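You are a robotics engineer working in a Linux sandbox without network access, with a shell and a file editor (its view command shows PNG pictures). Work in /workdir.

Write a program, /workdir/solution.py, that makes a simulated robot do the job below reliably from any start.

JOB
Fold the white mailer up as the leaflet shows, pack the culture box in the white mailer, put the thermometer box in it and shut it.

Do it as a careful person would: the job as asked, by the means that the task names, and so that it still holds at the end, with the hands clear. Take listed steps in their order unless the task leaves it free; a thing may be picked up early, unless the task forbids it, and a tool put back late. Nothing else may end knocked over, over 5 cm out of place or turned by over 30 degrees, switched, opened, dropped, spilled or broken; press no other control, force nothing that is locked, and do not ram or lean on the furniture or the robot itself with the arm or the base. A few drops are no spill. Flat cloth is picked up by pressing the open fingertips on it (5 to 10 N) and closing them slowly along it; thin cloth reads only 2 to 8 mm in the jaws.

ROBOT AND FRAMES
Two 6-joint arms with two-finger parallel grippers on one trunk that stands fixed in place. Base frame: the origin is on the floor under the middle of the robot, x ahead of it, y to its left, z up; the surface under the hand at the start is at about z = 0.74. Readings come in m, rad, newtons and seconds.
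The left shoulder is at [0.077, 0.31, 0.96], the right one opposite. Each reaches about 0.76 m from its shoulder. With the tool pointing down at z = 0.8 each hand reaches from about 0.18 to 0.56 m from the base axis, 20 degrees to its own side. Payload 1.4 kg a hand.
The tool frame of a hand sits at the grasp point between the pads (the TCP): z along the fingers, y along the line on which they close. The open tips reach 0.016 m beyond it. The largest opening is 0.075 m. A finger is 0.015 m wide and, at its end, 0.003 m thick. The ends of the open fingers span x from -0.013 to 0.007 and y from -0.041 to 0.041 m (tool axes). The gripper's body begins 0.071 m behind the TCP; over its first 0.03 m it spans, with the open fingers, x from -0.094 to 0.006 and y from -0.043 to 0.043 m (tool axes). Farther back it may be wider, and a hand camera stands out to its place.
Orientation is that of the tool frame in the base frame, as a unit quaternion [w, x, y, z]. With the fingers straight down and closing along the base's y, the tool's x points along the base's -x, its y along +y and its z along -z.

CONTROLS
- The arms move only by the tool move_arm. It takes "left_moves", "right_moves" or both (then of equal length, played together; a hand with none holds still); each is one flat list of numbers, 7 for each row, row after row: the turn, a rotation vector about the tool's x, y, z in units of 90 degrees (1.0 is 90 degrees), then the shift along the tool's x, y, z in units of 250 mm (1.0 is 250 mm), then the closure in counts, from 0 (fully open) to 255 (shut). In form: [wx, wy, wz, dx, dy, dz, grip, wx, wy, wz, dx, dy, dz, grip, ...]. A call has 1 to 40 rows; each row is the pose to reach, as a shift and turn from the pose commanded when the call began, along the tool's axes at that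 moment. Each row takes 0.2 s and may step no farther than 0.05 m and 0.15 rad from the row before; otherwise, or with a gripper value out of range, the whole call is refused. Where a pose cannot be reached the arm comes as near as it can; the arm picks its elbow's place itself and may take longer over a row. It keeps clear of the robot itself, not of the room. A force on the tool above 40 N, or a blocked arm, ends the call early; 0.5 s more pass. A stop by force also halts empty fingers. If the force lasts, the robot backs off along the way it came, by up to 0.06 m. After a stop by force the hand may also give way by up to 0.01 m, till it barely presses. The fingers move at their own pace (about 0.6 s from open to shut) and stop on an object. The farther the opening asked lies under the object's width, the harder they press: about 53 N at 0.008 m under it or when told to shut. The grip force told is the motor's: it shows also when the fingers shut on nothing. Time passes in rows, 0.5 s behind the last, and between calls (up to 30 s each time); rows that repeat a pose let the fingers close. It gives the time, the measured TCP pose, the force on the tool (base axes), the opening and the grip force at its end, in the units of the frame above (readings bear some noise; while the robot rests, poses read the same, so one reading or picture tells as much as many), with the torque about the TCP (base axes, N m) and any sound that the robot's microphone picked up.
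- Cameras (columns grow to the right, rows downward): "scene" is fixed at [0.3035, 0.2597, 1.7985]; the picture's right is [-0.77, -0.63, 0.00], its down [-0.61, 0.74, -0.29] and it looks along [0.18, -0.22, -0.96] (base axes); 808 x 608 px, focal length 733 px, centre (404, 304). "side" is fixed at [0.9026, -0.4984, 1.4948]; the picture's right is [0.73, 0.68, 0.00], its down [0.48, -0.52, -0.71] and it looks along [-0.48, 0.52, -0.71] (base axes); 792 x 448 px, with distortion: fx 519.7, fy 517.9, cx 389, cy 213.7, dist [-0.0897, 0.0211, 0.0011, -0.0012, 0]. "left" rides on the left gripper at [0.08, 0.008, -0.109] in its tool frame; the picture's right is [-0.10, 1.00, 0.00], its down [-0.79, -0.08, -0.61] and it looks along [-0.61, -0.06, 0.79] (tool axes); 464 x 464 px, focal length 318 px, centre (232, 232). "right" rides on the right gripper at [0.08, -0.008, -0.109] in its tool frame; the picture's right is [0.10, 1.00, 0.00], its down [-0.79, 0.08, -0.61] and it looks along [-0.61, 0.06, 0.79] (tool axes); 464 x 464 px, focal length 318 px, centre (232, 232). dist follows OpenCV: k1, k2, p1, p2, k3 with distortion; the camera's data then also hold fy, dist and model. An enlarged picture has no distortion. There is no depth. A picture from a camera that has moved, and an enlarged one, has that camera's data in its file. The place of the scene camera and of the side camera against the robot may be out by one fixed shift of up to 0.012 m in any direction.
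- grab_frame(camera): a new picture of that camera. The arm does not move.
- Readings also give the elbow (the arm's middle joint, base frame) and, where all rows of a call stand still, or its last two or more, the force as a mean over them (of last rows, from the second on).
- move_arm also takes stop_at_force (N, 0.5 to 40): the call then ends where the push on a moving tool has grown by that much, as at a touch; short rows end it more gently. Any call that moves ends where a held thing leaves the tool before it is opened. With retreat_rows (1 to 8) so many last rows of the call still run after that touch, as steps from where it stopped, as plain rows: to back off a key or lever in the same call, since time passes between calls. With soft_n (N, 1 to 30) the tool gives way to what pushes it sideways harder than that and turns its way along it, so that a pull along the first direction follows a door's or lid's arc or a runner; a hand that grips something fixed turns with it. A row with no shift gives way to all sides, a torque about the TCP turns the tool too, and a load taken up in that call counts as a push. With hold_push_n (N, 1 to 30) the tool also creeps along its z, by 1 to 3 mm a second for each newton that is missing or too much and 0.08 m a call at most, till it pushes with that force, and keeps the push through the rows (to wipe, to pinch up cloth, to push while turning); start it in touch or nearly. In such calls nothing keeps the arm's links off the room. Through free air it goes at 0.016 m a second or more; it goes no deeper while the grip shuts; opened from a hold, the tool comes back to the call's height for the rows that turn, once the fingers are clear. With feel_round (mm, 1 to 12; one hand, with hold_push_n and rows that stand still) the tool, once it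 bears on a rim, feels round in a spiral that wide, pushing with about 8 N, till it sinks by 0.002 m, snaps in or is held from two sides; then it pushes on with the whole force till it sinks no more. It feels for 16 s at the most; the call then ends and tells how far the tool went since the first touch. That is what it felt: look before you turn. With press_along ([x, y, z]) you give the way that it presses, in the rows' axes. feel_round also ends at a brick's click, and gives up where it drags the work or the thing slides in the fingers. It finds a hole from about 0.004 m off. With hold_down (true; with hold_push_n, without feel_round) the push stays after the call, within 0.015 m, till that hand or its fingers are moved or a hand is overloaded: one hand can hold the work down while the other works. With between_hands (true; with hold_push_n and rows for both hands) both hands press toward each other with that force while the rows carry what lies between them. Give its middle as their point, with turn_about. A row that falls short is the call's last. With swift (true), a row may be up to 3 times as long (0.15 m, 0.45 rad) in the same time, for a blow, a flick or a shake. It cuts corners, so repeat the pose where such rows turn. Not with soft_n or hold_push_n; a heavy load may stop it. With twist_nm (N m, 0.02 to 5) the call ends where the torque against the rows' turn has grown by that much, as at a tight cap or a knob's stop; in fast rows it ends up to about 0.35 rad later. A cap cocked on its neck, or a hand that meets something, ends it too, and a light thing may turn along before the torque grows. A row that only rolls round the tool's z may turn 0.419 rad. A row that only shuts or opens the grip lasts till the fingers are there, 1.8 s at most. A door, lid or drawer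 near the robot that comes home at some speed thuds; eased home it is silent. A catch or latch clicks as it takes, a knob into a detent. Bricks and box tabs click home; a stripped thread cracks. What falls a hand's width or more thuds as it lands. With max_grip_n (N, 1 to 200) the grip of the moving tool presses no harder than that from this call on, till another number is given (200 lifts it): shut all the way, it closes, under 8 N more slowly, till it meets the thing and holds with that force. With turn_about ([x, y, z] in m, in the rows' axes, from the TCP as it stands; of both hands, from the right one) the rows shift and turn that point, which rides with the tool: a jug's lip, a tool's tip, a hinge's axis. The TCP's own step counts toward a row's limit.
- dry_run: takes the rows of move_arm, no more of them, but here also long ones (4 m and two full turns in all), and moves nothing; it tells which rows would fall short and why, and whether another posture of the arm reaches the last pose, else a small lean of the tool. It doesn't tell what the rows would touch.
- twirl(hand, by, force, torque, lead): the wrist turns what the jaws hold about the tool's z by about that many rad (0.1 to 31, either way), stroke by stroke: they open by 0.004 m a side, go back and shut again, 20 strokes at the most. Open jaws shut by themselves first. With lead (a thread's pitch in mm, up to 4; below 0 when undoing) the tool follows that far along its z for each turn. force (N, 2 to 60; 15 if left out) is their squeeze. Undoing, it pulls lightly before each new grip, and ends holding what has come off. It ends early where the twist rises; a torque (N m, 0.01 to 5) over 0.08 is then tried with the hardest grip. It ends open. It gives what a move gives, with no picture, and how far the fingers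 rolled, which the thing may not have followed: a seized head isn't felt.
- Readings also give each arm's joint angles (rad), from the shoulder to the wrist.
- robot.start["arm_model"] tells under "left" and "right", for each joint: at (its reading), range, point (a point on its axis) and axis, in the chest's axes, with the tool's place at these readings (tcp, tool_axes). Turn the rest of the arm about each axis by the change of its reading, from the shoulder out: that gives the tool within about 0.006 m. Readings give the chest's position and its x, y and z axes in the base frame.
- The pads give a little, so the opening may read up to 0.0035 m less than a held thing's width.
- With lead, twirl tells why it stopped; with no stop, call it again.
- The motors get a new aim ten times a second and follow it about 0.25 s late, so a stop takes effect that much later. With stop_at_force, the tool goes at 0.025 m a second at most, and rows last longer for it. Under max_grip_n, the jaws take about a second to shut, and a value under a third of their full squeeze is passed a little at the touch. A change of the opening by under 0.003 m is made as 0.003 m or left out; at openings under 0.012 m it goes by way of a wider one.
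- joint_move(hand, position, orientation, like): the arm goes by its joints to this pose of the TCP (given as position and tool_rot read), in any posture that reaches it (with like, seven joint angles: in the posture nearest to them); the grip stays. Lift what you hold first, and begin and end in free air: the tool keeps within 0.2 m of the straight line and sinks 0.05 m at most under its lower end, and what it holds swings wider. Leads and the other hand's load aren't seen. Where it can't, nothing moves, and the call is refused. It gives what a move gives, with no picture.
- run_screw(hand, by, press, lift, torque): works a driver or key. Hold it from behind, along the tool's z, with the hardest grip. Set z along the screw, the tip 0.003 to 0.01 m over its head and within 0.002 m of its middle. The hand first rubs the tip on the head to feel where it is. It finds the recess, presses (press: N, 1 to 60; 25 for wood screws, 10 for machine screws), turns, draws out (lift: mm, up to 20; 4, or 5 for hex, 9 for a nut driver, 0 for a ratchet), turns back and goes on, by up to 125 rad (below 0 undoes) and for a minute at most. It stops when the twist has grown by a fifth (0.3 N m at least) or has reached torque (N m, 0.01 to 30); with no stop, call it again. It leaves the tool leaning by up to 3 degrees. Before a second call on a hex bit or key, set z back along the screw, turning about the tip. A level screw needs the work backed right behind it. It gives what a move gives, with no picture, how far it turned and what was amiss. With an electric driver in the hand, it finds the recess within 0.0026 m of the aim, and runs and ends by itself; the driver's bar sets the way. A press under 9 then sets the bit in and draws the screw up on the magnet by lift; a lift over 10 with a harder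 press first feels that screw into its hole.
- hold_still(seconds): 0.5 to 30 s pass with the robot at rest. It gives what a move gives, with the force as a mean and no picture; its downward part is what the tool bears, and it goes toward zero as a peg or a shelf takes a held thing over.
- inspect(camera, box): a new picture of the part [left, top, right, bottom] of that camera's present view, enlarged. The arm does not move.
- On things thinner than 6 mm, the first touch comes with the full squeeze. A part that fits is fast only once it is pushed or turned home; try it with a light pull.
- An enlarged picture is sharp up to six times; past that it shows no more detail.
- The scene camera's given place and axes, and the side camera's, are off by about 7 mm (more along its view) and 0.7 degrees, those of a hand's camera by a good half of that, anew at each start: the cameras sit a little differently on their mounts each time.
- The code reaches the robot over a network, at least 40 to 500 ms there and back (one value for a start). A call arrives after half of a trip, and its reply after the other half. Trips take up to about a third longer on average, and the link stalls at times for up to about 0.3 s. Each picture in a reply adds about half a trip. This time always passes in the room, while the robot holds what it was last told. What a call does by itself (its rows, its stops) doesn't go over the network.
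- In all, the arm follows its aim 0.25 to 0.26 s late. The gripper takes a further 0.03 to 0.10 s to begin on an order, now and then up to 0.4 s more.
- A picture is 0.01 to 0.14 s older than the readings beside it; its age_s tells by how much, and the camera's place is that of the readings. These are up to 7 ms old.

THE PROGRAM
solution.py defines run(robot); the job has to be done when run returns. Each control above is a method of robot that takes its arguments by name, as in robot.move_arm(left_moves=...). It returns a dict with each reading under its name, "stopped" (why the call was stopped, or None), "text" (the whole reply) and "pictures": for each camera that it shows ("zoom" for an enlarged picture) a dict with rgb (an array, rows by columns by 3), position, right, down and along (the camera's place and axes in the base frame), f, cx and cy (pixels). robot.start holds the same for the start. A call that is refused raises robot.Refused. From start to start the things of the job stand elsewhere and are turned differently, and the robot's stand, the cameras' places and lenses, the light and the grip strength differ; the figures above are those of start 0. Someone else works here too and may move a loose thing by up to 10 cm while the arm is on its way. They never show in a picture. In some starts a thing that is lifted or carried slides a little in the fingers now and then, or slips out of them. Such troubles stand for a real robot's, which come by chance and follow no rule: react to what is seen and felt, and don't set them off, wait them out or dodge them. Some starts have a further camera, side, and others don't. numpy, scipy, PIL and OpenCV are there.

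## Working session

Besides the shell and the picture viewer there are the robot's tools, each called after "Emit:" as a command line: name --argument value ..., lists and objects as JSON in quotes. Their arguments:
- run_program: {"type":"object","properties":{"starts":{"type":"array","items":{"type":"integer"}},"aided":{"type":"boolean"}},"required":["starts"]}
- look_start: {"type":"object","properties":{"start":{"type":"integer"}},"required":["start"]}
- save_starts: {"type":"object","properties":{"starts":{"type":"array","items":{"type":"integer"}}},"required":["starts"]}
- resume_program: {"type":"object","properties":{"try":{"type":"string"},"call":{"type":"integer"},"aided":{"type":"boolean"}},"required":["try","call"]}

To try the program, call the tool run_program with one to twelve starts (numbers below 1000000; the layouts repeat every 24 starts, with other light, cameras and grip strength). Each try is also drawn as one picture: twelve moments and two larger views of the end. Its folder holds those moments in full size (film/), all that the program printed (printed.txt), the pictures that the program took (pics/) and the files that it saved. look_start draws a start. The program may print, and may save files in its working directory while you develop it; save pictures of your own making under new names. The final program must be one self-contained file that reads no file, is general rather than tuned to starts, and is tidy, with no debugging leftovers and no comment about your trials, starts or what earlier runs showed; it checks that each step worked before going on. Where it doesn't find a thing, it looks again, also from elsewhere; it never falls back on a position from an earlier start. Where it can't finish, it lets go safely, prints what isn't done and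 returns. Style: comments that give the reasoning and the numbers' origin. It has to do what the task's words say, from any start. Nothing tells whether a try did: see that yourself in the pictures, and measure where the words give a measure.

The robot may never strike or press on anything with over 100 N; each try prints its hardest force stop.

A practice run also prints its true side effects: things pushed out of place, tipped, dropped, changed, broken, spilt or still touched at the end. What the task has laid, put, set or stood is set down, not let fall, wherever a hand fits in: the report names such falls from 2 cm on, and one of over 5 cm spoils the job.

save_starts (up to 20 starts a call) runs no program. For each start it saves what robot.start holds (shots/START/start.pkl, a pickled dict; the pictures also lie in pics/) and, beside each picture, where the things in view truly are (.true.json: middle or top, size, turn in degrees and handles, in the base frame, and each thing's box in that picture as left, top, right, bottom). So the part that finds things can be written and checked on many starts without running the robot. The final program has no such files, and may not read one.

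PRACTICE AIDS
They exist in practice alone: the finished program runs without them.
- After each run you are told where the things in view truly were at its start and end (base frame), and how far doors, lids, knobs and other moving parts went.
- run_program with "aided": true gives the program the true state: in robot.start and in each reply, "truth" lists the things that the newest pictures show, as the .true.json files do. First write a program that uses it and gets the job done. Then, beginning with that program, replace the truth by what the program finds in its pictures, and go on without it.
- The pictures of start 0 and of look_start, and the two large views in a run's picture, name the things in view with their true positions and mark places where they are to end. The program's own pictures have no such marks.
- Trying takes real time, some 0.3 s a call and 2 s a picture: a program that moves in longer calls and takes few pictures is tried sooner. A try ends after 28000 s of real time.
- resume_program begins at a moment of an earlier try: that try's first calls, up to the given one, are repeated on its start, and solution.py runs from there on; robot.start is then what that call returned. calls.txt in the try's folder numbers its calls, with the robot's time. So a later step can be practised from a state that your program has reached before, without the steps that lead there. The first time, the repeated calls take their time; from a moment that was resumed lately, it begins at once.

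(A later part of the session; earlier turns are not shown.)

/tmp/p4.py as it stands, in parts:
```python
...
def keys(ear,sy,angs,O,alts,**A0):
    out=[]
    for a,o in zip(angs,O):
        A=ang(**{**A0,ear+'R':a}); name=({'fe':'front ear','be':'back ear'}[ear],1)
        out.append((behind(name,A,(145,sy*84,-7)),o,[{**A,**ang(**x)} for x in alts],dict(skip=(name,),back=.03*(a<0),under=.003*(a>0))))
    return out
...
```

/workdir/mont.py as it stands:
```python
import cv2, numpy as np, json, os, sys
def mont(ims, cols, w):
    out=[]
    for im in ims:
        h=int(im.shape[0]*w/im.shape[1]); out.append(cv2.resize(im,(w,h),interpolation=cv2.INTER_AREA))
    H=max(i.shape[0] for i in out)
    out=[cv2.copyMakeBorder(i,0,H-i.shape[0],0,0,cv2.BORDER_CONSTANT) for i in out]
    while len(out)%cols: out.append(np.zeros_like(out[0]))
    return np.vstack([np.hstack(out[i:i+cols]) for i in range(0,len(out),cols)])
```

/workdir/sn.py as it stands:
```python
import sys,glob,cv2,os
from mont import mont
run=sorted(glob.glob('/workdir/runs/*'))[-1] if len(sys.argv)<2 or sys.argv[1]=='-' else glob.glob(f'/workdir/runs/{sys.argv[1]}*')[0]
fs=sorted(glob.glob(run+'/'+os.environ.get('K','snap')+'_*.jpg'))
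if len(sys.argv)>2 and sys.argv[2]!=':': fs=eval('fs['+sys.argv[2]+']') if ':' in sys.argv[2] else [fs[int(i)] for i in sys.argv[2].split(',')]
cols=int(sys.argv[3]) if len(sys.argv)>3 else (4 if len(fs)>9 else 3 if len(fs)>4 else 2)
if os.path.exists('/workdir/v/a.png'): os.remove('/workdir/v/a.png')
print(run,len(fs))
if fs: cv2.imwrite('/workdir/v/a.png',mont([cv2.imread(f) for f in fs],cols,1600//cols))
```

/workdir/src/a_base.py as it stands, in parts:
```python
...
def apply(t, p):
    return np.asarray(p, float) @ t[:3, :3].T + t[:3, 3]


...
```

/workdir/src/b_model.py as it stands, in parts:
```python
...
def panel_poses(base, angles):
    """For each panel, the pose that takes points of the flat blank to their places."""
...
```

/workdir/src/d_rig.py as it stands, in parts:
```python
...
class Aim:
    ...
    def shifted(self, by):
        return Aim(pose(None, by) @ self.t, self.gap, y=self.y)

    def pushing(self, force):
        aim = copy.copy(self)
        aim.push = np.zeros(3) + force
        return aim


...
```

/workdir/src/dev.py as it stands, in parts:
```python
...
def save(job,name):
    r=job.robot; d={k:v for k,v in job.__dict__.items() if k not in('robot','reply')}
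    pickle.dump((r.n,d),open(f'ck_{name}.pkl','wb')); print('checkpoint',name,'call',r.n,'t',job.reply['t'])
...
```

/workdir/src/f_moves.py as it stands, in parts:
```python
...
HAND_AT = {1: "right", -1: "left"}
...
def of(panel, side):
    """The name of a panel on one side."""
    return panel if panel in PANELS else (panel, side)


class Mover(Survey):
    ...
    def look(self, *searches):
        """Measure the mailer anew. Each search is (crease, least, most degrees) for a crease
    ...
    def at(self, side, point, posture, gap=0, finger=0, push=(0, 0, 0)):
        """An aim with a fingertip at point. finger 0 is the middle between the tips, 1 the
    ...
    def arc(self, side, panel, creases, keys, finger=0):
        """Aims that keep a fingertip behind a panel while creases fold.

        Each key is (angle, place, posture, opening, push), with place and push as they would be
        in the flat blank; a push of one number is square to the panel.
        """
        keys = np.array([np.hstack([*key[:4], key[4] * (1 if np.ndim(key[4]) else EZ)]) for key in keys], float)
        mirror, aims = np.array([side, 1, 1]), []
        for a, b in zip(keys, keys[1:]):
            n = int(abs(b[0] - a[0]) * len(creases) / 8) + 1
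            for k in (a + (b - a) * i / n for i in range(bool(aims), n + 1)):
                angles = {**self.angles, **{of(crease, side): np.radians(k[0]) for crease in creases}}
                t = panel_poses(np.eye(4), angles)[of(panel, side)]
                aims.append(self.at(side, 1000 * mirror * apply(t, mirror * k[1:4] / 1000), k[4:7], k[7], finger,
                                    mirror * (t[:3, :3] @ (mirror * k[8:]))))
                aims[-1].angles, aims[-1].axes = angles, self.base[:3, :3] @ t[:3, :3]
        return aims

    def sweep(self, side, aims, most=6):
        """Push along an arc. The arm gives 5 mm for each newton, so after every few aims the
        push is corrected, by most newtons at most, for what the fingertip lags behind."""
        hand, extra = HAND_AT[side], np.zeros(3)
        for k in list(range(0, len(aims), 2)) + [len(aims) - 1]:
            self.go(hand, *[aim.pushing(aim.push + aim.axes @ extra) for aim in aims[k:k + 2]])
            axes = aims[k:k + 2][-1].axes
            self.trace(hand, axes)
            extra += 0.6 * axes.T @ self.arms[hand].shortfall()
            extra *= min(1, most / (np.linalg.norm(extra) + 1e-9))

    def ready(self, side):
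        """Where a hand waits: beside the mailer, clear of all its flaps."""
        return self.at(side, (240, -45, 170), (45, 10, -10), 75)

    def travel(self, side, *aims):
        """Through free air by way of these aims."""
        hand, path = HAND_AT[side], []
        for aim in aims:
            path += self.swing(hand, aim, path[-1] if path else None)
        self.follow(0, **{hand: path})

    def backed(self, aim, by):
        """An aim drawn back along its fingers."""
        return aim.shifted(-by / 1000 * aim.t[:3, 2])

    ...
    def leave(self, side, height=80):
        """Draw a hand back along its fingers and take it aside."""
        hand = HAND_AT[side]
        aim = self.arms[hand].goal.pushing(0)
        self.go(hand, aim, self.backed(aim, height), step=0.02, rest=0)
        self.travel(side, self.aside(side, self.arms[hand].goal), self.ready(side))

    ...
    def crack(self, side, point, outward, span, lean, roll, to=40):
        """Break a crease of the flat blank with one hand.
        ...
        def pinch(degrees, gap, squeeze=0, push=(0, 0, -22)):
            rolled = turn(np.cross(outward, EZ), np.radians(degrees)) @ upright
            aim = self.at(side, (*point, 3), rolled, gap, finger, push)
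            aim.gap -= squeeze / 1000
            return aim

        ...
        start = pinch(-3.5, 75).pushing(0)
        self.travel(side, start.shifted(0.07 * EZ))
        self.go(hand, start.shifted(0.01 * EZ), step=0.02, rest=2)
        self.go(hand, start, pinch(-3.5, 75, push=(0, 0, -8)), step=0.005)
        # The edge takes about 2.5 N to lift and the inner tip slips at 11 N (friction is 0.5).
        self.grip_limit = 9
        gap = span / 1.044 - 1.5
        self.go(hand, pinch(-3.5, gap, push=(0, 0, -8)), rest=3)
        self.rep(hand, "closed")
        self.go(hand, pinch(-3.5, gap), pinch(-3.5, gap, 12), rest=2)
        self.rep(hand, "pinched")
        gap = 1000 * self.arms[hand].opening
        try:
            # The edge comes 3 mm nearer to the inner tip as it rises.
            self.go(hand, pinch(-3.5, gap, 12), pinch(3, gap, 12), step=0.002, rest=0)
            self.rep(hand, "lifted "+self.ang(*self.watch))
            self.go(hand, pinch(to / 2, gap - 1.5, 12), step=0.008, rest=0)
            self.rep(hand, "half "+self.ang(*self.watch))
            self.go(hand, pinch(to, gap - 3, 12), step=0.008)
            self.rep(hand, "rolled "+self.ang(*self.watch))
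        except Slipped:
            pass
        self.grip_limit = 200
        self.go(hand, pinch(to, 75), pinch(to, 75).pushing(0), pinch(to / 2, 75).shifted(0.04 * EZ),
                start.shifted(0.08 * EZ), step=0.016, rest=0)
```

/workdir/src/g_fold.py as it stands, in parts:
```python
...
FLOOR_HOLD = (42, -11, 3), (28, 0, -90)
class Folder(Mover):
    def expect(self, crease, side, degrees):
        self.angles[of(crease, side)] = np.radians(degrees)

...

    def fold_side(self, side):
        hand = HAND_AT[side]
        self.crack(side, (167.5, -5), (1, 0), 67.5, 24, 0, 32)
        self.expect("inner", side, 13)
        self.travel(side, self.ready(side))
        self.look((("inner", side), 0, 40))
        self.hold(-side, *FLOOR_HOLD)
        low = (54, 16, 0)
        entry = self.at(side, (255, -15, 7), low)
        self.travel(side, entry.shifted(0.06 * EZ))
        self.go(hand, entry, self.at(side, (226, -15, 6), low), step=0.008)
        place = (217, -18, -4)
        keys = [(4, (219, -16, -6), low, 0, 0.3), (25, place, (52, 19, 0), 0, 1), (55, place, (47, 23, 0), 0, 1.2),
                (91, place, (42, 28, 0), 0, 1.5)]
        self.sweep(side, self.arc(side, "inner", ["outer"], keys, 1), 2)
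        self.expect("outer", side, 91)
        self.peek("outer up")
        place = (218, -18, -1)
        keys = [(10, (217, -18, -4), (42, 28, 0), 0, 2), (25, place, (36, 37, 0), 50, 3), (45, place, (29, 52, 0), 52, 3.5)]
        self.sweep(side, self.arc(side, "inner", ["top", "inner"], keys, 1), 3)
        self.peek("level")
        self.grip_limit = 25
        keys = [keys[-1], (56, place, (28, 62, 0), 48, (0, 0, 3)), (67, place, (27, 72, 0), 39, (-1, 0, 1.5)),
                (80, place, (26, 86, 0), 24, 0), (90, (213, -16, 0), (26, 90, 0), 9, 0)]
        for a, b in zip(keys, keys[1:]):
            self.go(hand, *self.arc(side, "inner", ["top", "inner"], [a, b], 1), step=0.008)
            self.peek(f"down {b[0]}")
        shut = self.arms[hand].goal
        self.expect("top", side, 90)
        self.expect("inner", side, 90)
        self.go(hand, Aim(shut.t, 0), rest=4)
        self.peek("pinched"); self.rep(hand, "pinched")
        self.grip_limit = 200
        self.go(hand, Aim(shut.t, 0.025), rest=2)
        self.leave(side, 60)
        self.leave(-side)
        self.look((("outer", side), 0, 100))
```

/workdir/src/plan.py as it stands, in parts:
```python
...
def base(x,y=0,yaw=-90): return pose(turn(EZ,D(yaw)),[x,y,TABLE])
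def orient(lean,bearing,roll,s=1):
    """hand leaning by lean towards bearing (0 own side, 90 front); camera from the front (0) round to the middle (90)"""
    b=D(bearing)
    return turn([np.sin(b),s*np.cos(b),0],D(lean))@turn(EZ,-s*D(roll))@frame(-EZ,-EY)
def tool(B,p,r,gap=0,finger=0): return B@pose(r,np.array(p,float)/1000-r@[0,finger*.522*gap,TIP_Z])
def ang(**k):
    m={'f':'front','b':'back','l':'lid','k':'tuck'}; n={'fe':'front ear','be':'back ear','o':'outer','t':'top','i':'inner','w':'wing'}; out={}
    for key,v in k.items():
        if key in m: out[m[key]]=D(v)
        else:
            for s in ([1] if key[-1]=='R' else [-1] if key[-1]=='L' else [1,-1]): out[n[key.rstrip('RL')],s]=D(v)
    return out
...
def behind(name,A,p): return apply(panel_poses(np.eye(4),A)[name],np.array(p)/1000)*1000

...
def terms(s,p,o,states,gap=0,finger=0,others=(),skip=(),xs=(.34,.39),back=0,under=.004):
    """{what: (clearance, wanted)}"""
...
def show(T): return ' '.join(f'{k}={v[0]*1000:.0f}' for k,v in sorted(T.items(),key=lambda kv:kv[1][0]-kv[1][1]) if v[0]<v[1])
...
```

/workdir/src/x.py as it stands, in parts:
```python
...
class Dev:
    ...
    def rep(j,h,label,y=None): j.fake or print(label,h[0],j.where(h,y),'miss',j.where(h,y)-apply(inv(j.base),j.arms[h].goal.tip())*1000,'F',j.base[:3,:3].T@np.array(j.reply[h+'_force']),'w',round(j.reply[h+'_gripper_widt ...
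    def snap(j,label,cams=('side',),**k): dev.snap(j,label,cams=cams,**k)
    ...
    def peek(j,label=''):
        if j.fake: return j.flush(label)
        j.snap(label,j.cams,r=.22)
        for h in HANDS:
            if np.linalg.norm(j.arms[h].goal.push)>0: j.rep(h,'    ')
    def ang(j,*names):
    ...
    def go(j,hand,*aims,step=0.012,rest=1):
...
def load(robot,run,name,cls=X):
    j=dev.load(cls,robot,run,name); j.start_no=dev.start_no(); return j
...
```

View /workdir/v/a.png

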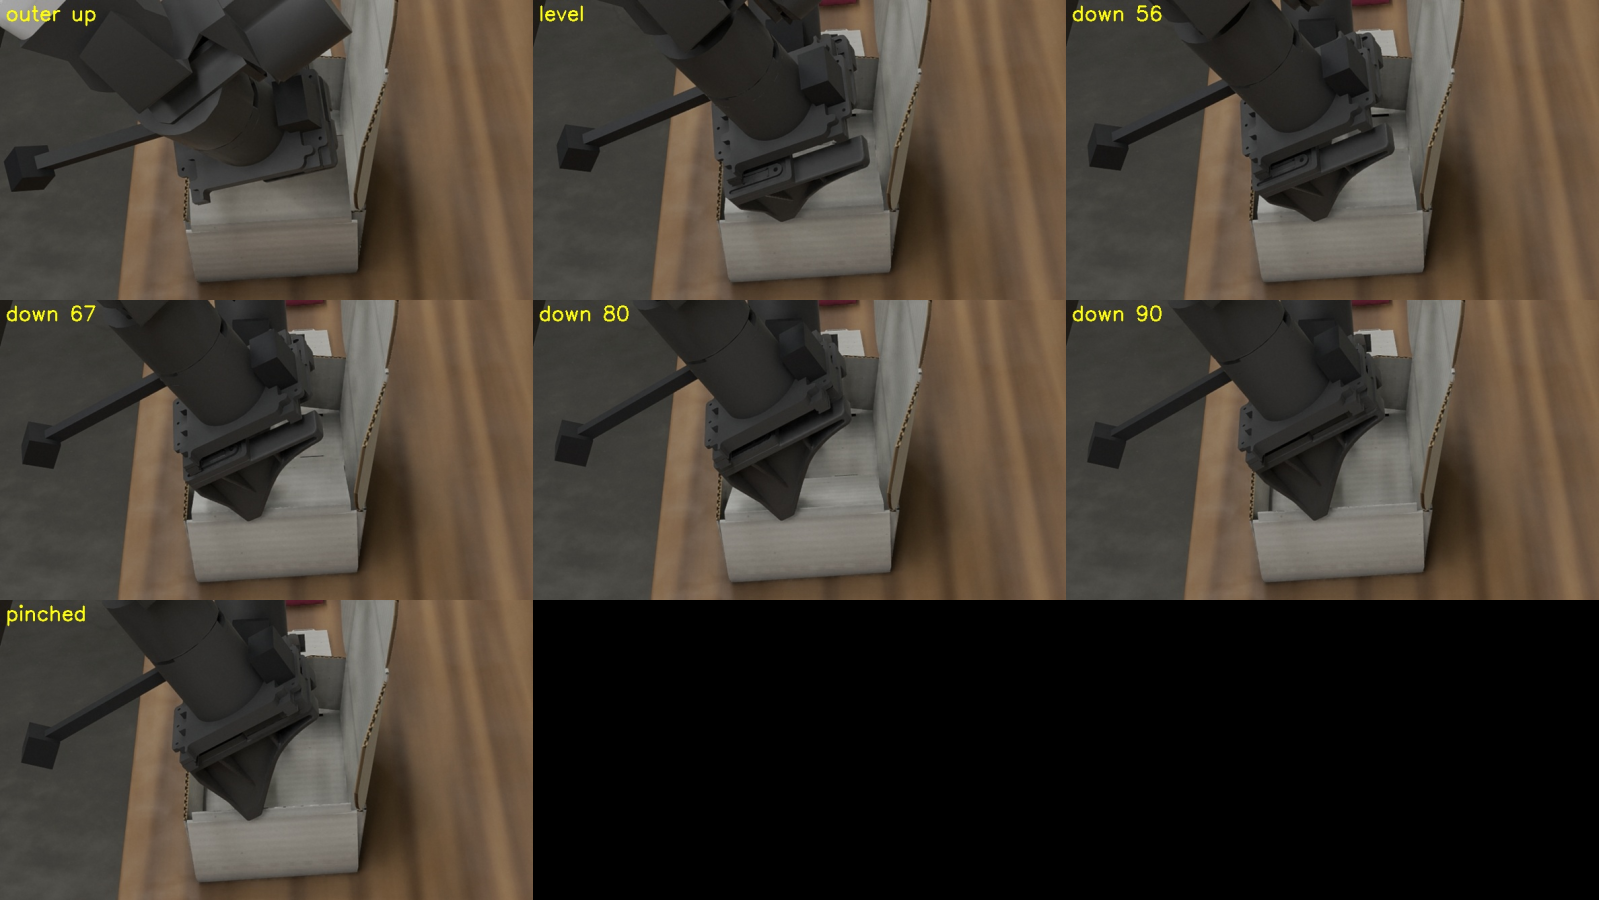

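```bash
cd /workdir; python - <<'E'
p='src/f_moves.py'; s=open(p).read()
old=s[s.index("        keys = np.array([np.hstack"):s.index("    def sweep")]
new='''        keys = np.array([np.hstack([*key[1:4], key[4] * (1 if np.ndim(key[4]) else EZ), key[0]]) for key in keys], float)
        mirror, aims = np.array([side, 1, 1]), []
        for a, b in zip(keys, keys[1:]):
            n = int(np.abs(b - a)[10:].sum() / 8) + 1
            for k in (a + (b - a) * i / n for i in range(bool(aims), n + 1)):
                angles = {**self.angles, **{of(crease, side): np.radians(v) for crease, v in zip(creases, k[10:])}}
                t = panel_poses(np.eye(4), angles)[of(panel, side)]
                aims.append(self.at(side, 1000 * mirror * apply(t, mirror * k[:3] / 1000), k[3:6], k[6], finger,
                                    mirror * (t[:3, :3] @ (mirror * k[7:10]))))
                aims[-1].angles, aims[-1].axes = angles, self.base[:3, :3] @ t[:3, :3]
        return aims

'''
s=s.replace(old,new); open(p,'w').write(s)
E
cat > /tmp/p5.py <<'E'
import sys; sys.path.insert(0,'/workdir/src')
from plan import *
A0=dict(f=88,b=86,fe=90,be=90,w=18)
hold=[((-42,-11,3),(28,0,-90),0,0)]
K=[]
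for o,t,i,g,po in [(86,8,26,0,(42,28,0)),(90,14,45,.066,(36,37,0)),(90,17,73,.066,(29,52,0)),(89,18,105,.050,(28,62,0)),(88,19,135,.032,(27,72,0)),(88,25,148,.016,(26,90,0))]:
    A=ang(**A0,oR=o,tR=t,iR=i); p=behind(('inner',1),A,(215,-18,-1)); K.append((p,po,[A],dict(gap=g,finger=1,skip=(('inner',1),),under=-.01)))
    T=tool(np.eye(4),p,orient(*po),g,1); print(o,t,i,p,'outer tip',1000*apply(T,[0,-.522*g,TIP_Z]),show(terms(1,p,po,[A],**K[-1][3],others=hold)))
E
python /tmp/p5.py
```

```text
86 8 26 [ 88.4 -18.  108.7] outer tip [ 88.4 -18.  108.7] 
90 14 45 [ 67.  -18.   94.8] outer tip [127.5 -11.7  62.4] 
90 17 73 [ 59.3 -18.   73.4] outer tip [125.  -13.8  52.8] wing+=9
89 18 105 [ 65.5 -18.   50.8] outer tip [116.4 -15.5  39.3] wing+=9
88 19 135 [ 81.6 -18.   35. ] outer tip [114.7 -16.9  30.3] wing+=8
88 25 148 [ 93.8 -18.   29.5] outer tip [110.5 -18.   29.5] outer+=4 top+=5 front ear+=6 wing+=12
```

```bash
cd /workdir; python - <<'E'
p='src/g_fold.py'; s=open(p).read()
old=s[s.index("        self.expect(\"outer\", side, 91)"):]
new='''        self.peek("outer up")
        place, creases = (215, -18, -1), ["outer", "top", "inner"]
        keys = [((86, 8, 26), (217, -18, -2), (42, 28, 0), 0, 2), ((88, 11, 35), place, (39, 32, 0), 66, 2.5),
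                ((90, 17, 73), place, (29, 52, 0), 66, 2.5), ((89, 18, 105), place, (28, 62, 0), 52, 2.5)]
        self.sweep(side, self.arc(side, "inner", creases, keys, 1), 2)
        self.peek("level")
        self.grip_limit = 25
        keys = [keys[-1], ((88, 19, 135), place, (27, 72, 0), 33, 1), ((88, 25, 148), place, (26, 90, 0), 17, 0)]
        for a, b in zip(keys, keys[1:]):
            self.go(hand, *self.arc(side, "inner", creases, [a, b], 1), step=0.008)
            self.peek(f"down {b[0]}"); self.rep(hand, "")
        shut = self.at(side, (100, -18, 30), (26, 90, 0))
        self.expect("outer", side, 90)
        self.expect("top", side, 90)
        self.expect("inner", side, 90)
        self.go(hand, shut, rest=4)
        self.peek("pinched"); self.rep(hand, "pinched")
        import dev; dev.save(self, "pinched")
        self.grip_limit = 200
        self.go(hand, shut, rest=4)
        self.peek("pinched hard"); self.rep(hand, "pinched")
        self.go(hand, shut.pushing((0, 0, -12)), rest=3)
        self.peek("pushed"); self.rep(hand, "pushed")
        self.go(hand, Aim(shut.t, 0.03), rest=2)
        self.leave(side, 60)
        self.leave(-side)
        self.look((("outer", side), 0, 100))
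'''
s=s.replace(old,new); open(p,'w').write(s)
p='src/f_moves.py'; s=open(p).read()
import re
s=s.replace('''        self.rep(hand, "closed")\n''','').replace('''        self.rep(hand, "pinched")\n''','')
s=s.replace('''            self.go(hand, pinch(-3.5, gap, 12), pinch(3, gap, 12), step=0.002, rest=0)
            self.rep(hand, "lifted "+self.ang(*self.watch))
            self.go(hand, pinch(to / 2, gap - 1.5, 12), step=0.008, rest=0)
            self.rep(hand, "half "+self.ang(*self.watch))
''','''            self.go(hand, pinch(-3.5, gap, 12), pinch(3, gap, 12), step=0.002, rest=0)
''')
open(p,'w').write(s)
E
cat > solution.py <<'E'
import sys; sys.path.insert(0,'/workdir/src')
from x import *
def run(robot):
    j=load(robot,'039','walls'); j.watch=(); j.cams=('side',)
    j.fold_side(1); dev.save(j,'side')
E
```

```text
(no output)
```

Emit:
resume_program --try "runs/039_start12" --call 273 --aided true

```text
start 12: the program ran to its end; ended at 587 s after 54 calls; force stops 0; side effects: none; picture: runs/040_start12/film.png
truly, at the start (base frame, m): white mailer middle [0.395, 0.006, 0.741], turned -90.0 degrees; culture box middle [0.415, 0.313, 0.749], turned 2.0 degrees; white mailer inside top [0.399, 0.006, 0.743], turned -90.0 degrees; thermometer box middle [0.505, -0.293, 0.749], turned -89.0 degrees; white mailer right front ear middle [0.304, -0.122, 0.741], turned to -0.0 degrees (shut 90.0, open 0.0); white mailer left inner wall middle [0.395, 0.21, 0.741], turned to 0.0 degrees (shut 90.0, open 0.0); white mailer left wall top middle [0.395, 0.175, 0.741], turned to 0.0 degrees (shut 90.0, open 0.0); white mailer left outer wall middle [0.395, 0.141, 0.741], turned to 0.0 degrees (shut 90.0, open 0.0); white mailer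 right outer wall middle [0.396, -0.129, 0.741], turned to 0.0 degrees (shut 90.0, open 0.0); white mailer left front ear middle [0.303, 0.133, 0.741], turned to -0.0 degrees (shut 90.0, open 0.0); white mailer right wall top middle [0.396, -0.164, 0.741], turned to 0.0 degrees (shut 90.0, open 0.0); white mailer front wall middle [0.303, 0.005, 0.741], turned to 0.0 degrees (shut 90.0, open 0.0); white mailer right inner wall middle [0.396, -0.199, 0.741], turned to 0.0 degrees (shut 90.0, open 0.0); white mailer left back ear middle [0.487, 0.133, 0.741], turned to 0.0 degrees (shut 90.0, open 0.0); white mailer right back ear middle [0.487, -0.121, 0.741], turned to 0.0 degrees (shut 90.0, open 0.0); white mailer back wall middle [0.488, 0.006, 0.741], turned to -0.0 degrees (shut 90.0, open 0.0)
truly, at the end (base frame, m): white mailer middle [0.403, 0.001, 0.741], turned -90.0 degrees; culture box middle [0.415, 0.313, 0.749], turned 2.0 degrees; white mailer inside top [0.407, 0.001, 0.743], turned -90.0 degrees; thermometer box middle [0.505, -0.293, 0.749], turned -89.0 degrees; white mailer right wall top middle [0.403, -0.144, 0.793], turned to 29.5 degrees (shut 90.0, open 0.0); white mailer right inner wall middle [0.403, -0.117, 0.81], turned to 73.6 degrees (shut 90.0, open 0.0); white mailer right lid wing middle [0.472, -0.113, 0.866], turned to 18.1 degrees (shut 90.0, open 0.0); white mailer left lid wing middle [0.476, 0.116, 0.865], turned to 9.2 degrees (shut 90.0, open 0.0); white mailer left inner wall middle [0.404, 0.205, 0.742], turned to 0.3 degrees (shut 90.0, open 0.0); white mailer left wall top middle [0.404, 0.171, 0.742], turned to -0.3 degrees (shut 90.0, open 0.0); white mailer right outer wall middle [0.403, -0.123, 0.765], turned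 to 49.2 degrees (shut 90.0, open 0.0); white mailer right front ear middle [0.368, -0.1, 0.773], turned to 87.3 degrees (shut 90.0, open 0.0); white mailer left front ear middle [0.368, 0.102, 0.773], turned to 87.9 degrees (shut 90.0, open 0.0); white mailer left outer wall middle [0.404, 0.136, 0.742], turned to 0.0 degrees (shut 90.0, open 0.0); white mailer right back ear middle [0.441, -0.101, 0.774], turned to 85.5 degrees (shut 90.0, open 0.0); white mailer left back ear middle [0.441, 0.104, 0.774], turned to 83.8 degrees (shut 90.0, open 0.0)
truly, parts that move: white mailer right front ear turns from 90 (shut) to 0 (open) degrees: -0 at the start, -0 to 90 on the way, 87.3 at the end; white mailer left inner wall turns from 90 (shut) to 0 (open) degrees: 0 at the start, 0 to 0.3 on the way, 0.3 at the end; white mailer left wall top turns from 90 (shut) to 0 (open) degrees: 0 at the start, -0.3 to 0 on the way, -0.3 at the end; white mailer left outer wall turns from 90 (shut) to 0 (open) degrees: 0 at the start, 0 to 0 on the way, 0 at the end; white mailer right outer wall turns from 90 (shut) to 0 (open) degrees: 0 at the start, -0.1 to 90.5 on the way, 49.2 at the end; white mailer left front ear turns from 90 (shut) to 0 (open) degrees: -0 at the start, -0 to 88 on the way, 87.9 at the end; white mailer right wall top turns from 90 (shut) to 0 (open) degrees: 0 at the start, -0.7 to 57.6 on the way, 29.5 at the end; white mailer front wall turns from 90 (shut) to 0 (open) degrees: 0 at the start, 0 to 92.2 on the way, 87.3 at the end
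rolled  @0.403,0.001,-90 r [174.5  -6.6   3.1] miss [ 7.  -1.6  0.1] F [ 1.1 -2.5 26.5] w 57.3 6.0
fold_side113 | 0.94 moved 3,0,0.2 front=90 back=83 iR=14 feR=84 beR=85 wR=18 feL=88 beL=84 wL=9
outer up | ([0.403, 0.001, 0.741], -90.0, 0) bw=83 fw=87 lbe=84 lfe=88 rbe=88 rfe=89 riw=26 rlw=18 row=82 rwt=8
     l [-49.6 -17.4  -4.3] miss [-7.6 -6.4 -7.3] F [-2.1 -2.2 31.3] w 0.0 40.7
     r [ 95.7 -20.  114.5] miss [-1.5 -2.  -0.8] F [ 2.1 -2.1  1.4] w 0.0 40.4
level | ([0.403, 0.001, 0.741], -90.0, 0) bw=83 fw=87 lbe=84 lfe=88 rbe=88 rfe=89 riw=108 rlw=18 row=84 rwt=20
     l [-49.9 -17.3  -4.3] miss [-7.9 -6.3 -7.3] F [-1.6 -1.6 29.5] w 0.0 39.9
     r [ 66.5 -18.8  49.9] miss [ 1.  -0.8 -0.9] F [ 0.4 -1.   3.3] w 51.5 0.3
down (88, 19, 135) | ([0.403, 0.001, 0.741], -90.0, 0) bw=84 fw=87 lbe=84 lfe=88 rbe=90 rfe=90 riw=131 rlw=18 row=90 rwt=18
     l [-49.9 -17.3  -4.3] miss [-7.9 -6.3 -7.3] F [-1.9 -1.7 31. ] w 0.0 40.4
     r [ 77.8 -17.   36.2] miss [-3.8  1.   1.2] F [-0.3 -2.2  2.4] w 33.5 1.2
 r [ 77.8 -17.   36.2] miss [-3.8  1.   1.2] F [-0.3 -2.2  2.4] w 33.5 1.2
down (88, 25, 148) | ([0.403, 0.001, 0.741], -90.0, 0) bw=85 fw=87 lbe=84 lfe=88 rbe=90 rfe=90 riw=130 rlw=18 row=90 rwt=34
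     l [-49.9 -17.3  -4.3] miss [-7.9 -6.3 -7.3] F [-1.4 -2.1 29.9] w 0.0 40.2
 r [ 87.1 -16.2  32.8] miss [-6.7  1.8  3.3] F [ 1.1 -3.1  2.7] w 17.5 5.4
pinched | ([0.403, 0.001, 0.741], -90.0, 0) bw=85 fw=87 lbe=84 lfe=88 rbe=90 rfe=90 riw=125 rlw=18 row=90 rwt=50
     l [-49.9 -17.3  -4.3] miss [-7.9 -6.3 -7.3] F [-2.3 -2.2 32.1] w 0.0 40.2
pinched r [ 99.4 -16.3  31.5] miss [-0.6  1.7  1.5] F [ 1.8 -1.4  1.1] w 10.5 22.1
checkpoint pinched call 315 t 569.9
pinched hard | ([0.403, 0.001, 0.741], -90.0, 0) bw=85 fw=87 lbe=84 lfe=88 rbe=90 rfe=90 riw=122 rlw=18 row=90 rwt=57
     l [-49.9 -17.3  -4.3] miss [-7.9 -6.3 -7.3] F [-2.4 -1.8 31.9] w 0.0 39.5
pinched r [100.  -16.5  30.8] miss [-0.   1.5  0.8] F [ 0.  -0.6  1.4] w 8.2 52.1
pushed | ([0.403, 0.001, 0.741], -90.0, 0) bw=85 fw=87 lbe=84 lfe=88 rbe=90 rfe=90 riw=122 rlw=18 row=90 rwt=58
     l [-49.9 -17.3  -4.3] miss [-7.9 -6.3 -7.3] F [-1.5 -2.6 28.4] w 0.0 40.2
     r [101.3 -18.3  29.4] miss [ 1.3 -0.3 -0.6] F [-0.7  0.2 14.1] w 8.2 52.4
pushed r [101.3 -18.3  29.4] miss [ 1.3 -0.3 -0.6] F [-0.7  0.2 14.1] w 8.2 52.4
fold_side149 | 0.83 moved -0,0,-0.1 front=87 back=84 oR=45(49!) tR=93(30!) iR=91(74!) feR=82(87!) beR=91(86!) wR=18 feL=88 beL=84 wL=9
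checkpoint side call 327 t 586.5
```

```bash
cd /workdir; grep -v '^     l' runs/040_start12/printed.txt | cut -c1-200 | head -9; python sn.py 040 : 3
```

```text
rolled  @0.403,0.001,-90 r [174.5  -6.6   3.1] miss [ 7.  -1.6  0.1] F [ 1.1 -2.5 26.5] w 57.3 6.0
fold_side113 | 0.94 moved 3,0,0.2 front=90 back=83 iR=14 feR=84 beR=85 wR=18 feL=88 beL=84 wL=9
outer up | ([0.403, 0.001, 0.741], -90.0, 0) bw=83 fw=87 lbe=84 lfe=88 rbe=88 rfe=89 riw=26 rlw=18 row=82 rwt=8
     r [ 95.7 -20.  114.5] miss [-1.5 -2.  -0.8] F [ 2.1 -2.1  1.4] w 0.0 40.4
level | ([0.403, 0.001, 0.741], -90.0, 0) bw=83 fw=87 lbe=84 lfe=88 rbe=88 rfe=89 riw=108 rlw=18 row=84 rwt=20
     r [ 66.5 -18.8  49.9] miss [ 1.  -0.8 -0.9] F [ 0.4 -1.   3.3] w 51.5 0.3
down (88, 19, 135) | ([0.403, 0.001, 0.741], -90.0, 0) bw=84 fw=87 lbe=84 lfe=88 rbe=90 rfe=90 riw=131 rlw=18 row=90 rwt=18
     r [ 77.8 -17.   36.2] miss [-3.8  1.   1.2] F [-0.3 -2.2  2.4] w 33.5 1.2
 r [ 77.8 -17.   36.2] miss [-3.8  1.   1.2] F [-0.3 -2.2  2.4] w 33.5 1.2
/workdir/runs/040_start12 7
```

```bash
cd /workdir; python - <<'E'
p='src/g_fold.py'; s=open(p).read()
old=s[s.index("    def fold_side"):]
new='''    def fold_side(self, side):
        hand = HAND_AT[side]
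        self.crack(side, (161.5, -5), (1, 0), 73.4, 24, 0, 32)
        self.expect("top", side, 13)
        self.travel(side, self.ready(side))
        self.look((("top", side), 0, 40))
        self.hold(-side, *FLOOR_HOLD)
        low, creases = (54, 16, 0), ["outer", "top", "inner"]
        entry = self.at(side, (255, -15, 7), low)
        self.travel(side, entry.shifted(0.06 * EZ))
        self.go(hand, entry, self.at(side, (226, -15, 6), low), step=0.008)
        place = (215, -18, -1)
        keys = [((0, 13, 0), (219, -16, -6), low, 0, 0.3), ((15, 26, 6), place, (52, 19, 0), 0, 1),
                ((50, 26, 6), (208, -18, -2), (47, 23, 0), 0, 1.2), ((88, 28, 6), (200, -18, -2), (42, 28, 0), 0, 2)]
        self.sweep(side, self.arc(side, "inner", creases, keys, 1), 2)
        self.peek("outer up")
        keys = [keys[-1], ((90, 42, 8), (198, -18, -1), (37, 34, 0), 55, 4), ((90, 88, 12), (198, -18, -1), (29, 52, 0), 55, 4.5)]
        self.sweep(side, self.arc(side, "inner", creases, keys, 1), 2.5)
        self.peek("level")
        keys = [keys[-1], ((90, 88, 20), place, (29, 52, 0), 66, 3), ((89, 88, 40), place, (28, 62, 0), 52, 2.5)]
        self.sweep(side, self.arc(side, "inner", creases, keys, 1), 2)
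        self.peek("beyond")
        self.grip_limit = 25
        keys = [keys[-1], ((88, 85, 68), place, (27, 72, 0), 35, 1), ((88, 70, 100), place, (26, 90, 0), 20, 0)]
        for a, b in zip(keys, keys[1:]):
            self.go(hand, *self.arc(side, "inner", creases, [a, b], 1), step=0.008)
            self.peek(f"down {b[0]}")
        shut = self.at(side, (100, -18, 26), (26, 90, 0))
        self.expect("outer", side, 90)
        self.expect("top", side, 90)
        self.expect("inner", side, 90)
        self.go(hand, shut, rest=4)
        self.peek("pinched"); self.rep(hand, "pinched")
        import dev; dev.save(self, "pinched")
        self.grip_limit = 200
        self.go(hand, shut, rest=4)
        self.peek("pinched hard"); self.rep(hand, "pinched")
        self.go(hand, Aim(shut.t, 0.03), rest=2)
        self.leave(side, 60)
        self.leave(-side)
        self.look((("outer", side), 0, 100))
'''
s=s.replace(old,new); open(p,'w').write(s)
p='src/x.py'; s=open(p).read()
s=s.replace("            if np.linalg.norm(j.arms[h].goal.push)>0: j.rep(h,'    ')","            if 0<np.linalg.norm(j.arms[h].goal.push)<15: j.rep(h,'    ')")
open(p,'w').write(s)
E
sed -i "s/j.watch=();/j.watch=('right outer wall','right wall top','right inner wall');/" solution.py
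```

```text
(no output)
```

Emit:
resume_program --try "runs/039_start12" --call 273 --aided true

```text
start 12: the program ran to its end; ended at 595 s after 58 calls; force stops 0; side effects: none; picture: runs/041_start12/film.png
truly, at the start (base frame, m): white mailer middle [0.395, 0.006, 0.741], turned -90.0 degrees; culture box middle [0.415, 0.313, 0.749], turned 2.0 degrees; white mailer inside top [0.399, 0.006, 0.743], turned -90.0 degrees; thermometer box middle [0.505, -0.293, 0.749], turned -89.0 degrees; white mailer right front ear middle [0.304, -0.122, 0.741], turned to -0.0 degrees (shut 90.0, open 0.0); white mailer left inner wall middle [0.395, 0.21, 0.741], turned to 0.0 degrees (shut 90.0, open 0.0); white mailer left wall top middle [0.395, 0.175, 0.741], turned to 0.0 degrees (shut 90.0, open 0.0); white mailer left outer wall middle [0.395, 0.141, 0.741], turned to 0.0 degrees (shut 90.0, open 0.0); white mailer right outer wall middle [0.396, -0.129, 0.741], turned to 0.0 degrees (shut 90.0, open 0.0); white mailer left front ear middle [0.303, 0.133, 0.741], turned to -0.0 degrees (shut 90.0, open 0.0); white mailer right wall top middle [0.396, -0.164, 0.741], turned to 0.0 degrees (shut 90.0, open 0.0); white mailer front wall middle [0.303, 0.005, 0.741], turned to 0.0 degrees (shut 90.0, open 0.0); white mailer right inner wall middle [0.396, -0.199, 0.741], turned to 0.0 degrees (shut 90.0, open 0.0); white mailer left back ear middle [0.487, 0.133, 0.741], turned to 0.0 degrees (shut 90.0, open 0.0); white mailer right back ear middle [0.487, -0.121, 0.741], turned to 0.0 degrees (shut 90.0, open 0.0); white mailer back wall middle [0.488, 0.006, 0.741], turned to -0.0 degrees (shut 90.0, open 0.0)
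truly, at the end (base frame, m): white mailer middle [0.405, 0.003, 0.741], turned -91.0 degrees; culture box middle [0.415, 0.313, 0.749], turned 2.0 degrees; white mailer inside top [0.409, 0.003, 0.743], turned -91.0 degrees; thermometer box middle [0.505, -0.293, 0.749], turned -89.0 degrees; white mailer right lid wing middle [0.472, -0.112, 0.866], turned to 18.1 degrees (shut 90.0, open 0.0); white mailer left lid wing middle [0.478, 0.118, 0.865], turned to 9.1 degrees (shut 90.0, open 0.0); white mailer left inner wall middle [0.407, 0.207, 0.742], turned to 0.3 degrees (shut 90.0, open 0.0); white mailer right wall top middle [0.404, -0.097, 0.806], turned to 69.4 degrees (shut 90.0, open 0.0); white mailer left wall top middle [0.407, 0.173, 0.742], turned to -0.3 degrees (shut 90.0, open 0.0); white mailer right front ear middle [0.37, -0.096, 0.772], turned to 89.6 degrees (shut 90.0, open 0.0); white mailer right outer wall middle [0.404, -0.1, 0.773], turned to 89.9 degrees (shut 90.0, open 0.0); white mailer left front ear middle [0.372, 0.105, 0.772], turned to 87.9 degrees (shut 90.0, open 0.0); white mailer right inner wall middle [0.404, -0.093, 0.776], turned to 109.1 degrees (shut 90.0, open 0.0); white mailer left outer wall middle [0.406, 0.138, 0.742], turned to 0.0 degrees (shut 90.0, open 0.0); white mailer right back ear middle [0.441, -0.097, 0.774], turned to 89.6 degrees (shut 90.0, open 0.0); white mailer left back ear middle [0.443, 0.106, 0.774], turned to 83.8 degrees (shut 90.0, open 0.0)
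truly, parts that move: white mailer right front ear turns from 90 (shut) to 0 (open) degrees: -0 at the start, -0 to 90.1 on the way, 89.6 at the end; white mailer left inner wall turns from 90 (shut) to 0 (open) degrees: 0 at the start, 0 to 0.3 on the way, 0.3 at the end; white mailer left wall top turns from 90 (shut) to 0 (open) degrees: 0 at the start, -0.3 to 0 on the way, -0.3 at the end; white mailer left outer wall turns from 90 (shut) to 0 (open) degrees: 0 at the start, 0 to 0 on the way, 0 at the end; white mailer right outer wall turns from 90 (shut) to 0 (open) degrees: 0 at the start, -0.1 to 90.4 on the way, 89.9 at the end; white mailer left front ear turns from 90 (shut) to 0 (open) degrees: -0 at the start, -0 to 88 on the way, 87.9 at the end; white mailer right wall top turns from 90 (shut) to 0 (open) degrees: 0 at the start, 0 to 93.4 on the way, 69.4 at the end; white mailer front wall turns from 90 (shut) to 0 (open) degrees: 0 at the start, 0 to 89.9 on the way, 89.5 at the end
 0.0 38.8
    row=90.4 rwt=15.3 riw=26.2 @0.405,0.003,-91 push [ 0.  -0.   2.7] miss [-0.  -2.7  1.1] F [-0.8  0.6  4.5]
    row=90.4 rwt=29.8 riw=28.6 @0.405,0.003,-91 push [-0.   0.2  3.8] miss [ 4.6 -2.4  2.2] F [-2.4  0.7  3.3]
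    row=90.4 rwt=43.6 riw=28.6 @0.405,0.003,-91 push [-0.6  0.2  3. ] miss [ 3.7 -2.6  1.6] F [-0.5  2.5  3.6]
    row=88.2 rwt=60.0 riw=28.6 @0.405,0.003,-91 push [-1.1  0.2  2.3] miss [ 0.7 -2.3  0.9] F [-0.8  2.5  2.7]
    row=84.6 rwt=81.9 riw=27.8 @0.405,0.003,-91 push [-1.3  0.3  2.3] miss [-3.9 -2.8  4.1] F [0.3 2.9 3.1]
    row=86.3 rwt=82.0 riw=27.8 @0.405,0.003,-91 push [-0.9  0.4  2.2] miss [-2.2 -1.8  1.1] F [2.6 3.8 3.4]
    row=87.0 rwt=82.2 riw=28.5 @0.405,0.003,-91 push [-0.3  0.7  2.6] miss [-1.  -2.8  2.3] F [1.5 3.6 4.9]
level | ([0.405, 0.003, 0.741], -91.0, 0) bw=84 fw=90 lbe=84 lfe=88 rbe=92 rfe=89 riw=28 rlw=18 row=87 rwt=82
     r [ 73.  -20.8  60.8] miss [ 1.4 -2.8 -2. ] F [ 0.6 -3.6  5.1] w 55.4 1.2
    row=87.8 rwt=91.6 riw=29.7 @0.405,0.003,-91 push [-0.   0.   3.8] miss [-3.7 -2.1  8. ] F [1.7 1.6 3.8]
    row=87.8 rwt=91.8 riw=28.5 @0.405,0.003,-91 push [-0.5 -0.4  1.4] miss [-1.2  0.1  2. ] F [1.9 1.8 1.5]
    row=87.9 rwt=92.4 riw=32.3 @0.405,0.003,-91 push [-0.5 -0.5  0.8] miss [ 0.3  2.  -3.3] F [3.1 2.7 1.9]
    row=87.9 rwt=92.8 riw=34.5 @0.405,0.003,-91 push [-0.3 -0.5  1.1] miss [ 0.6  2.1 -1.7] F [2.7 2.  2.1]
beyond | ([0.405, 0.003, 0.741], -91.0, 0) bw=85 fw=90 lbe=84 lfe=88 rbe=89 rfe=89 riw=34 rlw=18 row=88 rwt=93
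     r [ 61.2 -15.9  42.5] miss [-1.5  2.1  1. ] F [ 0.9 -2.   3.3] w 52.3 0.5
down (88, 85, 68) | ([0.405, 0.003, 0.741], -91.0, 0) bw=85 fw=90 lbe=84 lfe=88 rbe=90 rfe=90 riw=51 rlw=18 row=89 rwt=93
     r [ 72.1 -14.2  33.8] miss [-4.2  3.8  4. ] F [ 0.3 -1.4  3.5] w 35.1 1.0
down (88, 70, 100) | ([0.405, 0.003, 0.741], -91.0, 0) bw=85 fw=90 lbe=84 lfe=88 rbe=90 rfe=90 riw=70 rlw=18 row=89 rwt=93
pinched | ([0.405, 0.003, 0.741], -91.0, 0) bw=85 fw=90 lbe=84 lfe=88 rbe=90 rfe=90 riw=76 rlw=18 row=90 rwt=88
pinched r [ 95.7 -14.2  28. ] miss [-4.3  3.8  2. ] F [ 0.9 -1.   6.3] w 19.9 24.8
checkpoint pinched call 321 t 578.9
pinched hard | ([0.405, 0.003, 0.741], -91.0, 0) bw=85 fw=90 lbe=84 lfe=88 rbe=90 rfe=90 riw=110 rlw=18 row=90 rwt=70
pinched r [100.7 -14.4  27.9] miss [0.7 3.6 1.9] F [-0.9 -2.1  8.7] w 8.6 52.1
fold_side148 | 0.88 moved -0,0,-0.1 front=89 back=84 oR=89 tR=85(69!) iR=89(109!) feR=87 beR=81(90!) wR=18 feL=87 beL=83 wL=9
checkpoint side call 331 t 594.0
```

```bash
cd /workdir; cat runs/041_start12/printed.txt | cut -c1-200 | head -12; python sn.py 041 : 3
```

```text
rolled row=-0.1 rwt=9.2 riw=28.9 @0.403,0.002,-90 r [166.6  -6.3   2.6] miss [ 5.1 -1.3 -0.4] F [ 1.3  0.6 23.8] w 63.2 7.7
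fold_side113 | 0.93 moved 1,1,-0.4 front=89 back=84 tR=11(0!) iR=-3(8!) feR=87 beR=85 wR=18 feL=88 beL=84 wL=9
    row=2.1 rwt=4.1 riw=14.6 @0.405,0.003,-91 push [-0.  -0.   0.4] miss [ 6.   4.2 -4.5] F [-4.1 -1.8  2.7]
    row=8.5 rwt=8.3 riw=20.0 @0.405,0.003,-91 push [-1.5 -0.   1. ] miss [ 2.2  4.3 -2.2] F [-1.9 -2.4  3.2]
    row=15.2 rwt=11.8 riw=24.3 @0.405,0.003,-91 push [-1.8 -0.4  1.5] miss [-0.5  1.4  0.5] F [-0.6 -2.1  2.8]
    row=30.7 rwt=9.4 riw=20.7 @0.405,0.003,-91 push [-1.3 -0.7  1.5] miss [-2.1  0.2 -0.7] F [ 0.3 -1.2  2.9]
    row=46.1 rwt=8.1 riw=18.7 @0.405,0.003,-91 push [-0.3 -1.   1.4] miss [-1.7 -4.  -0.1] F [ 1.3 -2.4  1.9]
    row=61.5 rwt=7.2 riw=17.6 @0.405,0.003,-91 push [-0.2 -0.7  1.6] miss [ 0.6 -3.7  2.1] F [ 0.4 -2.1  0.8]
    row=74.5 rwt=6.3 riw=16.4 @0.405,0.003,-91 push [-0.4 -0.3  1.7] miss [-0.4 -2.1  0.8] F [1.1 0.1 1.2]
    row=88.0 rwt=5.3 riw=15.1 @0.405,0.003,-91 push [-0.3 -0.1  1.9] miss [-2.9 -2.3  1.3] F [0.1 2.1 2.2]
    row=90.4 rwt=9.4 riw=18.5 @0.405,0.003,-91 push [ 0.2 -0.3  1.2] miss [-4.9 -2.2 -1.3] F [1.3 2.7 3.8]
    row=90.4 rwt=10.6 riw=19.7 @0.405,0.003,-91 push [ 0.5 -0.1  1.6] miss [-4.  -2.1 -0.3] F [0.  2.5 3.8]
/workdir/runs/041_start12 7
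```

```bash
cd /workdir; cat > solution.py <<'E'
import sys; sys.path.insert(0,'/workdir/src')
from x import *
def run(robot):
    j=load(robot,'041','side'); j.cams=('side',); W=('right outer wall','right wall top','right inner wall')
    aim=j.at(1,(99,-8,68),(12,30,-90))
    j.travel(1,j.backed(aim,50)); j.go('right',j.backed(aim,8),aim)
    for f in (5,10,15,20,25,30):
        j.go('right',aim.pushing((0,0,-f))); j.rep('right',j.ang(*W))
    j.snap('pressed',('side','right'))
    j.leave(1,50); j.look(); dev.save(j,'side1')
E
```

```text
(no output)
```

Emit:
resume_program --try "runs/041_start12" --call 331 --aided true

```text
start 12: the program ran to its end; ended at 613 s after 15 calls; force stops 0; side effects: none; picture: runs/042_start12/film.png
truly, at the start (base frame, m): white mailer middle [0.395, 0.006, 0.741], turned -90.0 degrees; culture box middle [0.415, 0.313, 0.749], turned 2.0 degrees; white mailer inside top [0.399, 0.006, 0.743], turned -90.0 degrees; thermometer box middle [0.505, -0.293, 0.749], turned -89.0 degrees; white mailer right front ear middle [0.304, -0.122, 0.741], turned to -0.0 degrees (shut 90.0, open 0.0); white mailer left inner wall middle [0.395, 0.21, 0.741], turned to 0.0 degrees (shut 90.0, open 0.0); white mailer left wall top middle [0.395, 0.175, 0.741], turned to 0.0 degrees (shut 90.0, open 0.0); white mailer left outer wall middle [0.395, 0.141, 0.741], turned to 0.0 degrees (shut 90.0, open 0.0); white mailer right outer wall middle [0.396, -0.129, 0.741], turned to 0.0 degrees (shut 90.0, open 0.0); white mailer left front ear middle [0.303, 0.133, 0.741], turned to -0.0 degrees (shut 90.0, open 0.0); white mailer right wall top middle [0.396, -0.164, 0.741], turned to 0.0 degrees (shut 90.0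, open 0.0); white mailer front wall middle [0.303, 0.005, 0.741], turned to 0.0 degrees (shut 90.0, open 0.0); white mailer right inner wall middle [0.396, -0.199, 0.741], turned to 0.0 degrees (shut 90.0, open 0.0); white mailer left back ear middle [0.487, 0.133, 0.741], turned to 0.0 degrees (shut 90.0, open 0.0); white mailer right back ear middle [0.487, -0.121, 0.741], turned to 0.0 degrees (shut 90.0, open 0.0); white mailer back wall middle [0.488, 0.006, 0.741], turned to -0.0 degrees (shut 90.0, open 0.0)
truly, at the end (base frame, m): white mailer middle [0.405, 0.003, 0.741], turned -91.0 degrees; culture box middle [0.415, 0.313, 0.749], turned 2.0 degrees; white mailer inside top [0.409, 0.003, 0.743], turned -91.0 degrees; thermometer box middle [0.505, -0.293, 0.749], turned -89.0 degrees; white mailer right lid wing middle [0.472, -0.112, 0.866], turned to 18.1 degrees (shut 90.0, open 0.0); white mailer left lid wing middle [0.478, 0.118, 0.865], turned to 9.1 degrees (shut 90.0, open 0.0); white mailer left inner wall middle [0.407, 0.208, 0.742], turned to 0.2 degrees (shut 90.0, open 0.0); white mailer right wall top middle [0.404, -0.097, 0.806], turned to 69.7 degrees (shut 90.0, open 0.0); white mailer left wall top middle [0.407, 0.173, 0.742], turned to -0.3 degrees (shut 90.0, open 0.0); white mailer right front ear middle [0.37, -0.096, 0.772], turned to 89.6 degrees (shut 90.0, open 0.0); white mailer left front ear middle [0.372, 0.105, 0.772], turned to 87.9 degrees (shut 90.0, open 0.0); white mailer right outer wall middle [0.404, -0.1, 0.773], turned to 89.8 degrees (shut 90.0, open 0.0); white mailer right inner wall middle [0.404, -0.093, 0.776], turned to 108.6 degrees (shut 90.0, open 0.0); white mailer left outer wall middle [0.407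, 0.138, 0.742], turned to 0.0 degrees (shut 90.0, open 0.0); white mailer left back ear middle [0.443, 0.106, 0.774], turned to 83.8 degrees (shut 90.0, open 0.0); white mailer right back ear middle [0.441, -0.097, 0.774], turned to 89.6 degrees (shut 90.0, open 0.0)
truly, parts that move: white mailer right front ear turns from 90 (shut) to 0 (open) degrees: -0 at the start, -0 to 90.1 on the way, 89.6 at the end; white mailer left inner wall turns from 90 (shut) to 0 (open) degrees: 0 at the start, 0 to 0.3 on the way, 0.2 at the end; white mailer left wall top turns from 90 (shut) to 0 (open) degrees: 0 at the start, -0.3 to 0 on the way, -0.3 at the end; white mailer left outer wall turns from 90 (shut) to 0 (open) degrees: 0 at the start, 0 to 0 on the way, 0 at the end; white mailer right outer wall turns from 90 (shut) to 0 (open) degrees: 0 at the start, -0.1 to 90.4 on the way, 89.8 at the end; white mailer left front ear turns from 90 (shut) to 0 (open) degrees: -0 at the start, -0 to 88 on the way, 87.9 at the end; white mailer right wall top turns from 90 (shut) to 0 (open) degrees: 0 at the start, 0 to 93.4 on the way, 69.7 at the end; white mailer front wall turns from 90 (shut) to 0 (open) degrees: 0 at the start, 0 to 89.9 on the way, 89.5 at the end
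row=89.9 rwt=69.6 riw=108.9 @0.405,0.003,-91 r [103.   -8.3  67.1] miss [ 4.  -0.3 -0.9] F [ 1.2 -0.1  8.9] w 0.0 38.5
row=89.9 rwt=69.8 riw=108.7 @0.405,0.003,-91 r [103.1  -8.5  66.9] miss [ 4.1 -0.5 -1.1] F [-0.3 -1.2 16.7] w 0.0 39.0
row=89.8 rwt=69.9 riw=108.6 @0.405,0.003,-91 r [103.4  -9.   66.1] miss [ 4.4 -1.  -1.9] F [ 1.5 -0.9 20.7] w 0.0 38.4
row=89.8 rwt=70.0 riw=108.5 @0.405,0.003,-91 r [104.8 -11.3  64.4] miss [ 5.8 -3.3 -3.6] F [ 1.  -1.4 26.1] w 0.0 38.0
row=89.8 rwt=70.0 riw=108.4 @0.405,0.003,-91 r [105.9 -12.4  60.7] miss [ 6.9 -4.4 -7.3] F [ 1.3 -0.7 30.5] w 0.0 38.3
row=89.8 rwt=70.1 riw=108.3 @0.405,0.003,-91 r [106.3 -13.1  60.2] miss [ 7.3 -5.1 -7.8] F [ 1.4 -0.7 34.3] w 0.0 38.3
pressed | ([0.405, 0.003, 0.741], -91.0, 0) bw=84 fw=90 llw=9 l=-2 rbe=90 rfe=90 riw=108 rlw=18 row=90 rwt=70
run10 | 0.87 moved -0,0,0.1 front=89 back=85 oR=90 tR=64(70!) iR=108 feR=87 beR=87 wR=18 feL=87 beL=83 wL=9
checkpoint side1 call 346 t 612.7
```

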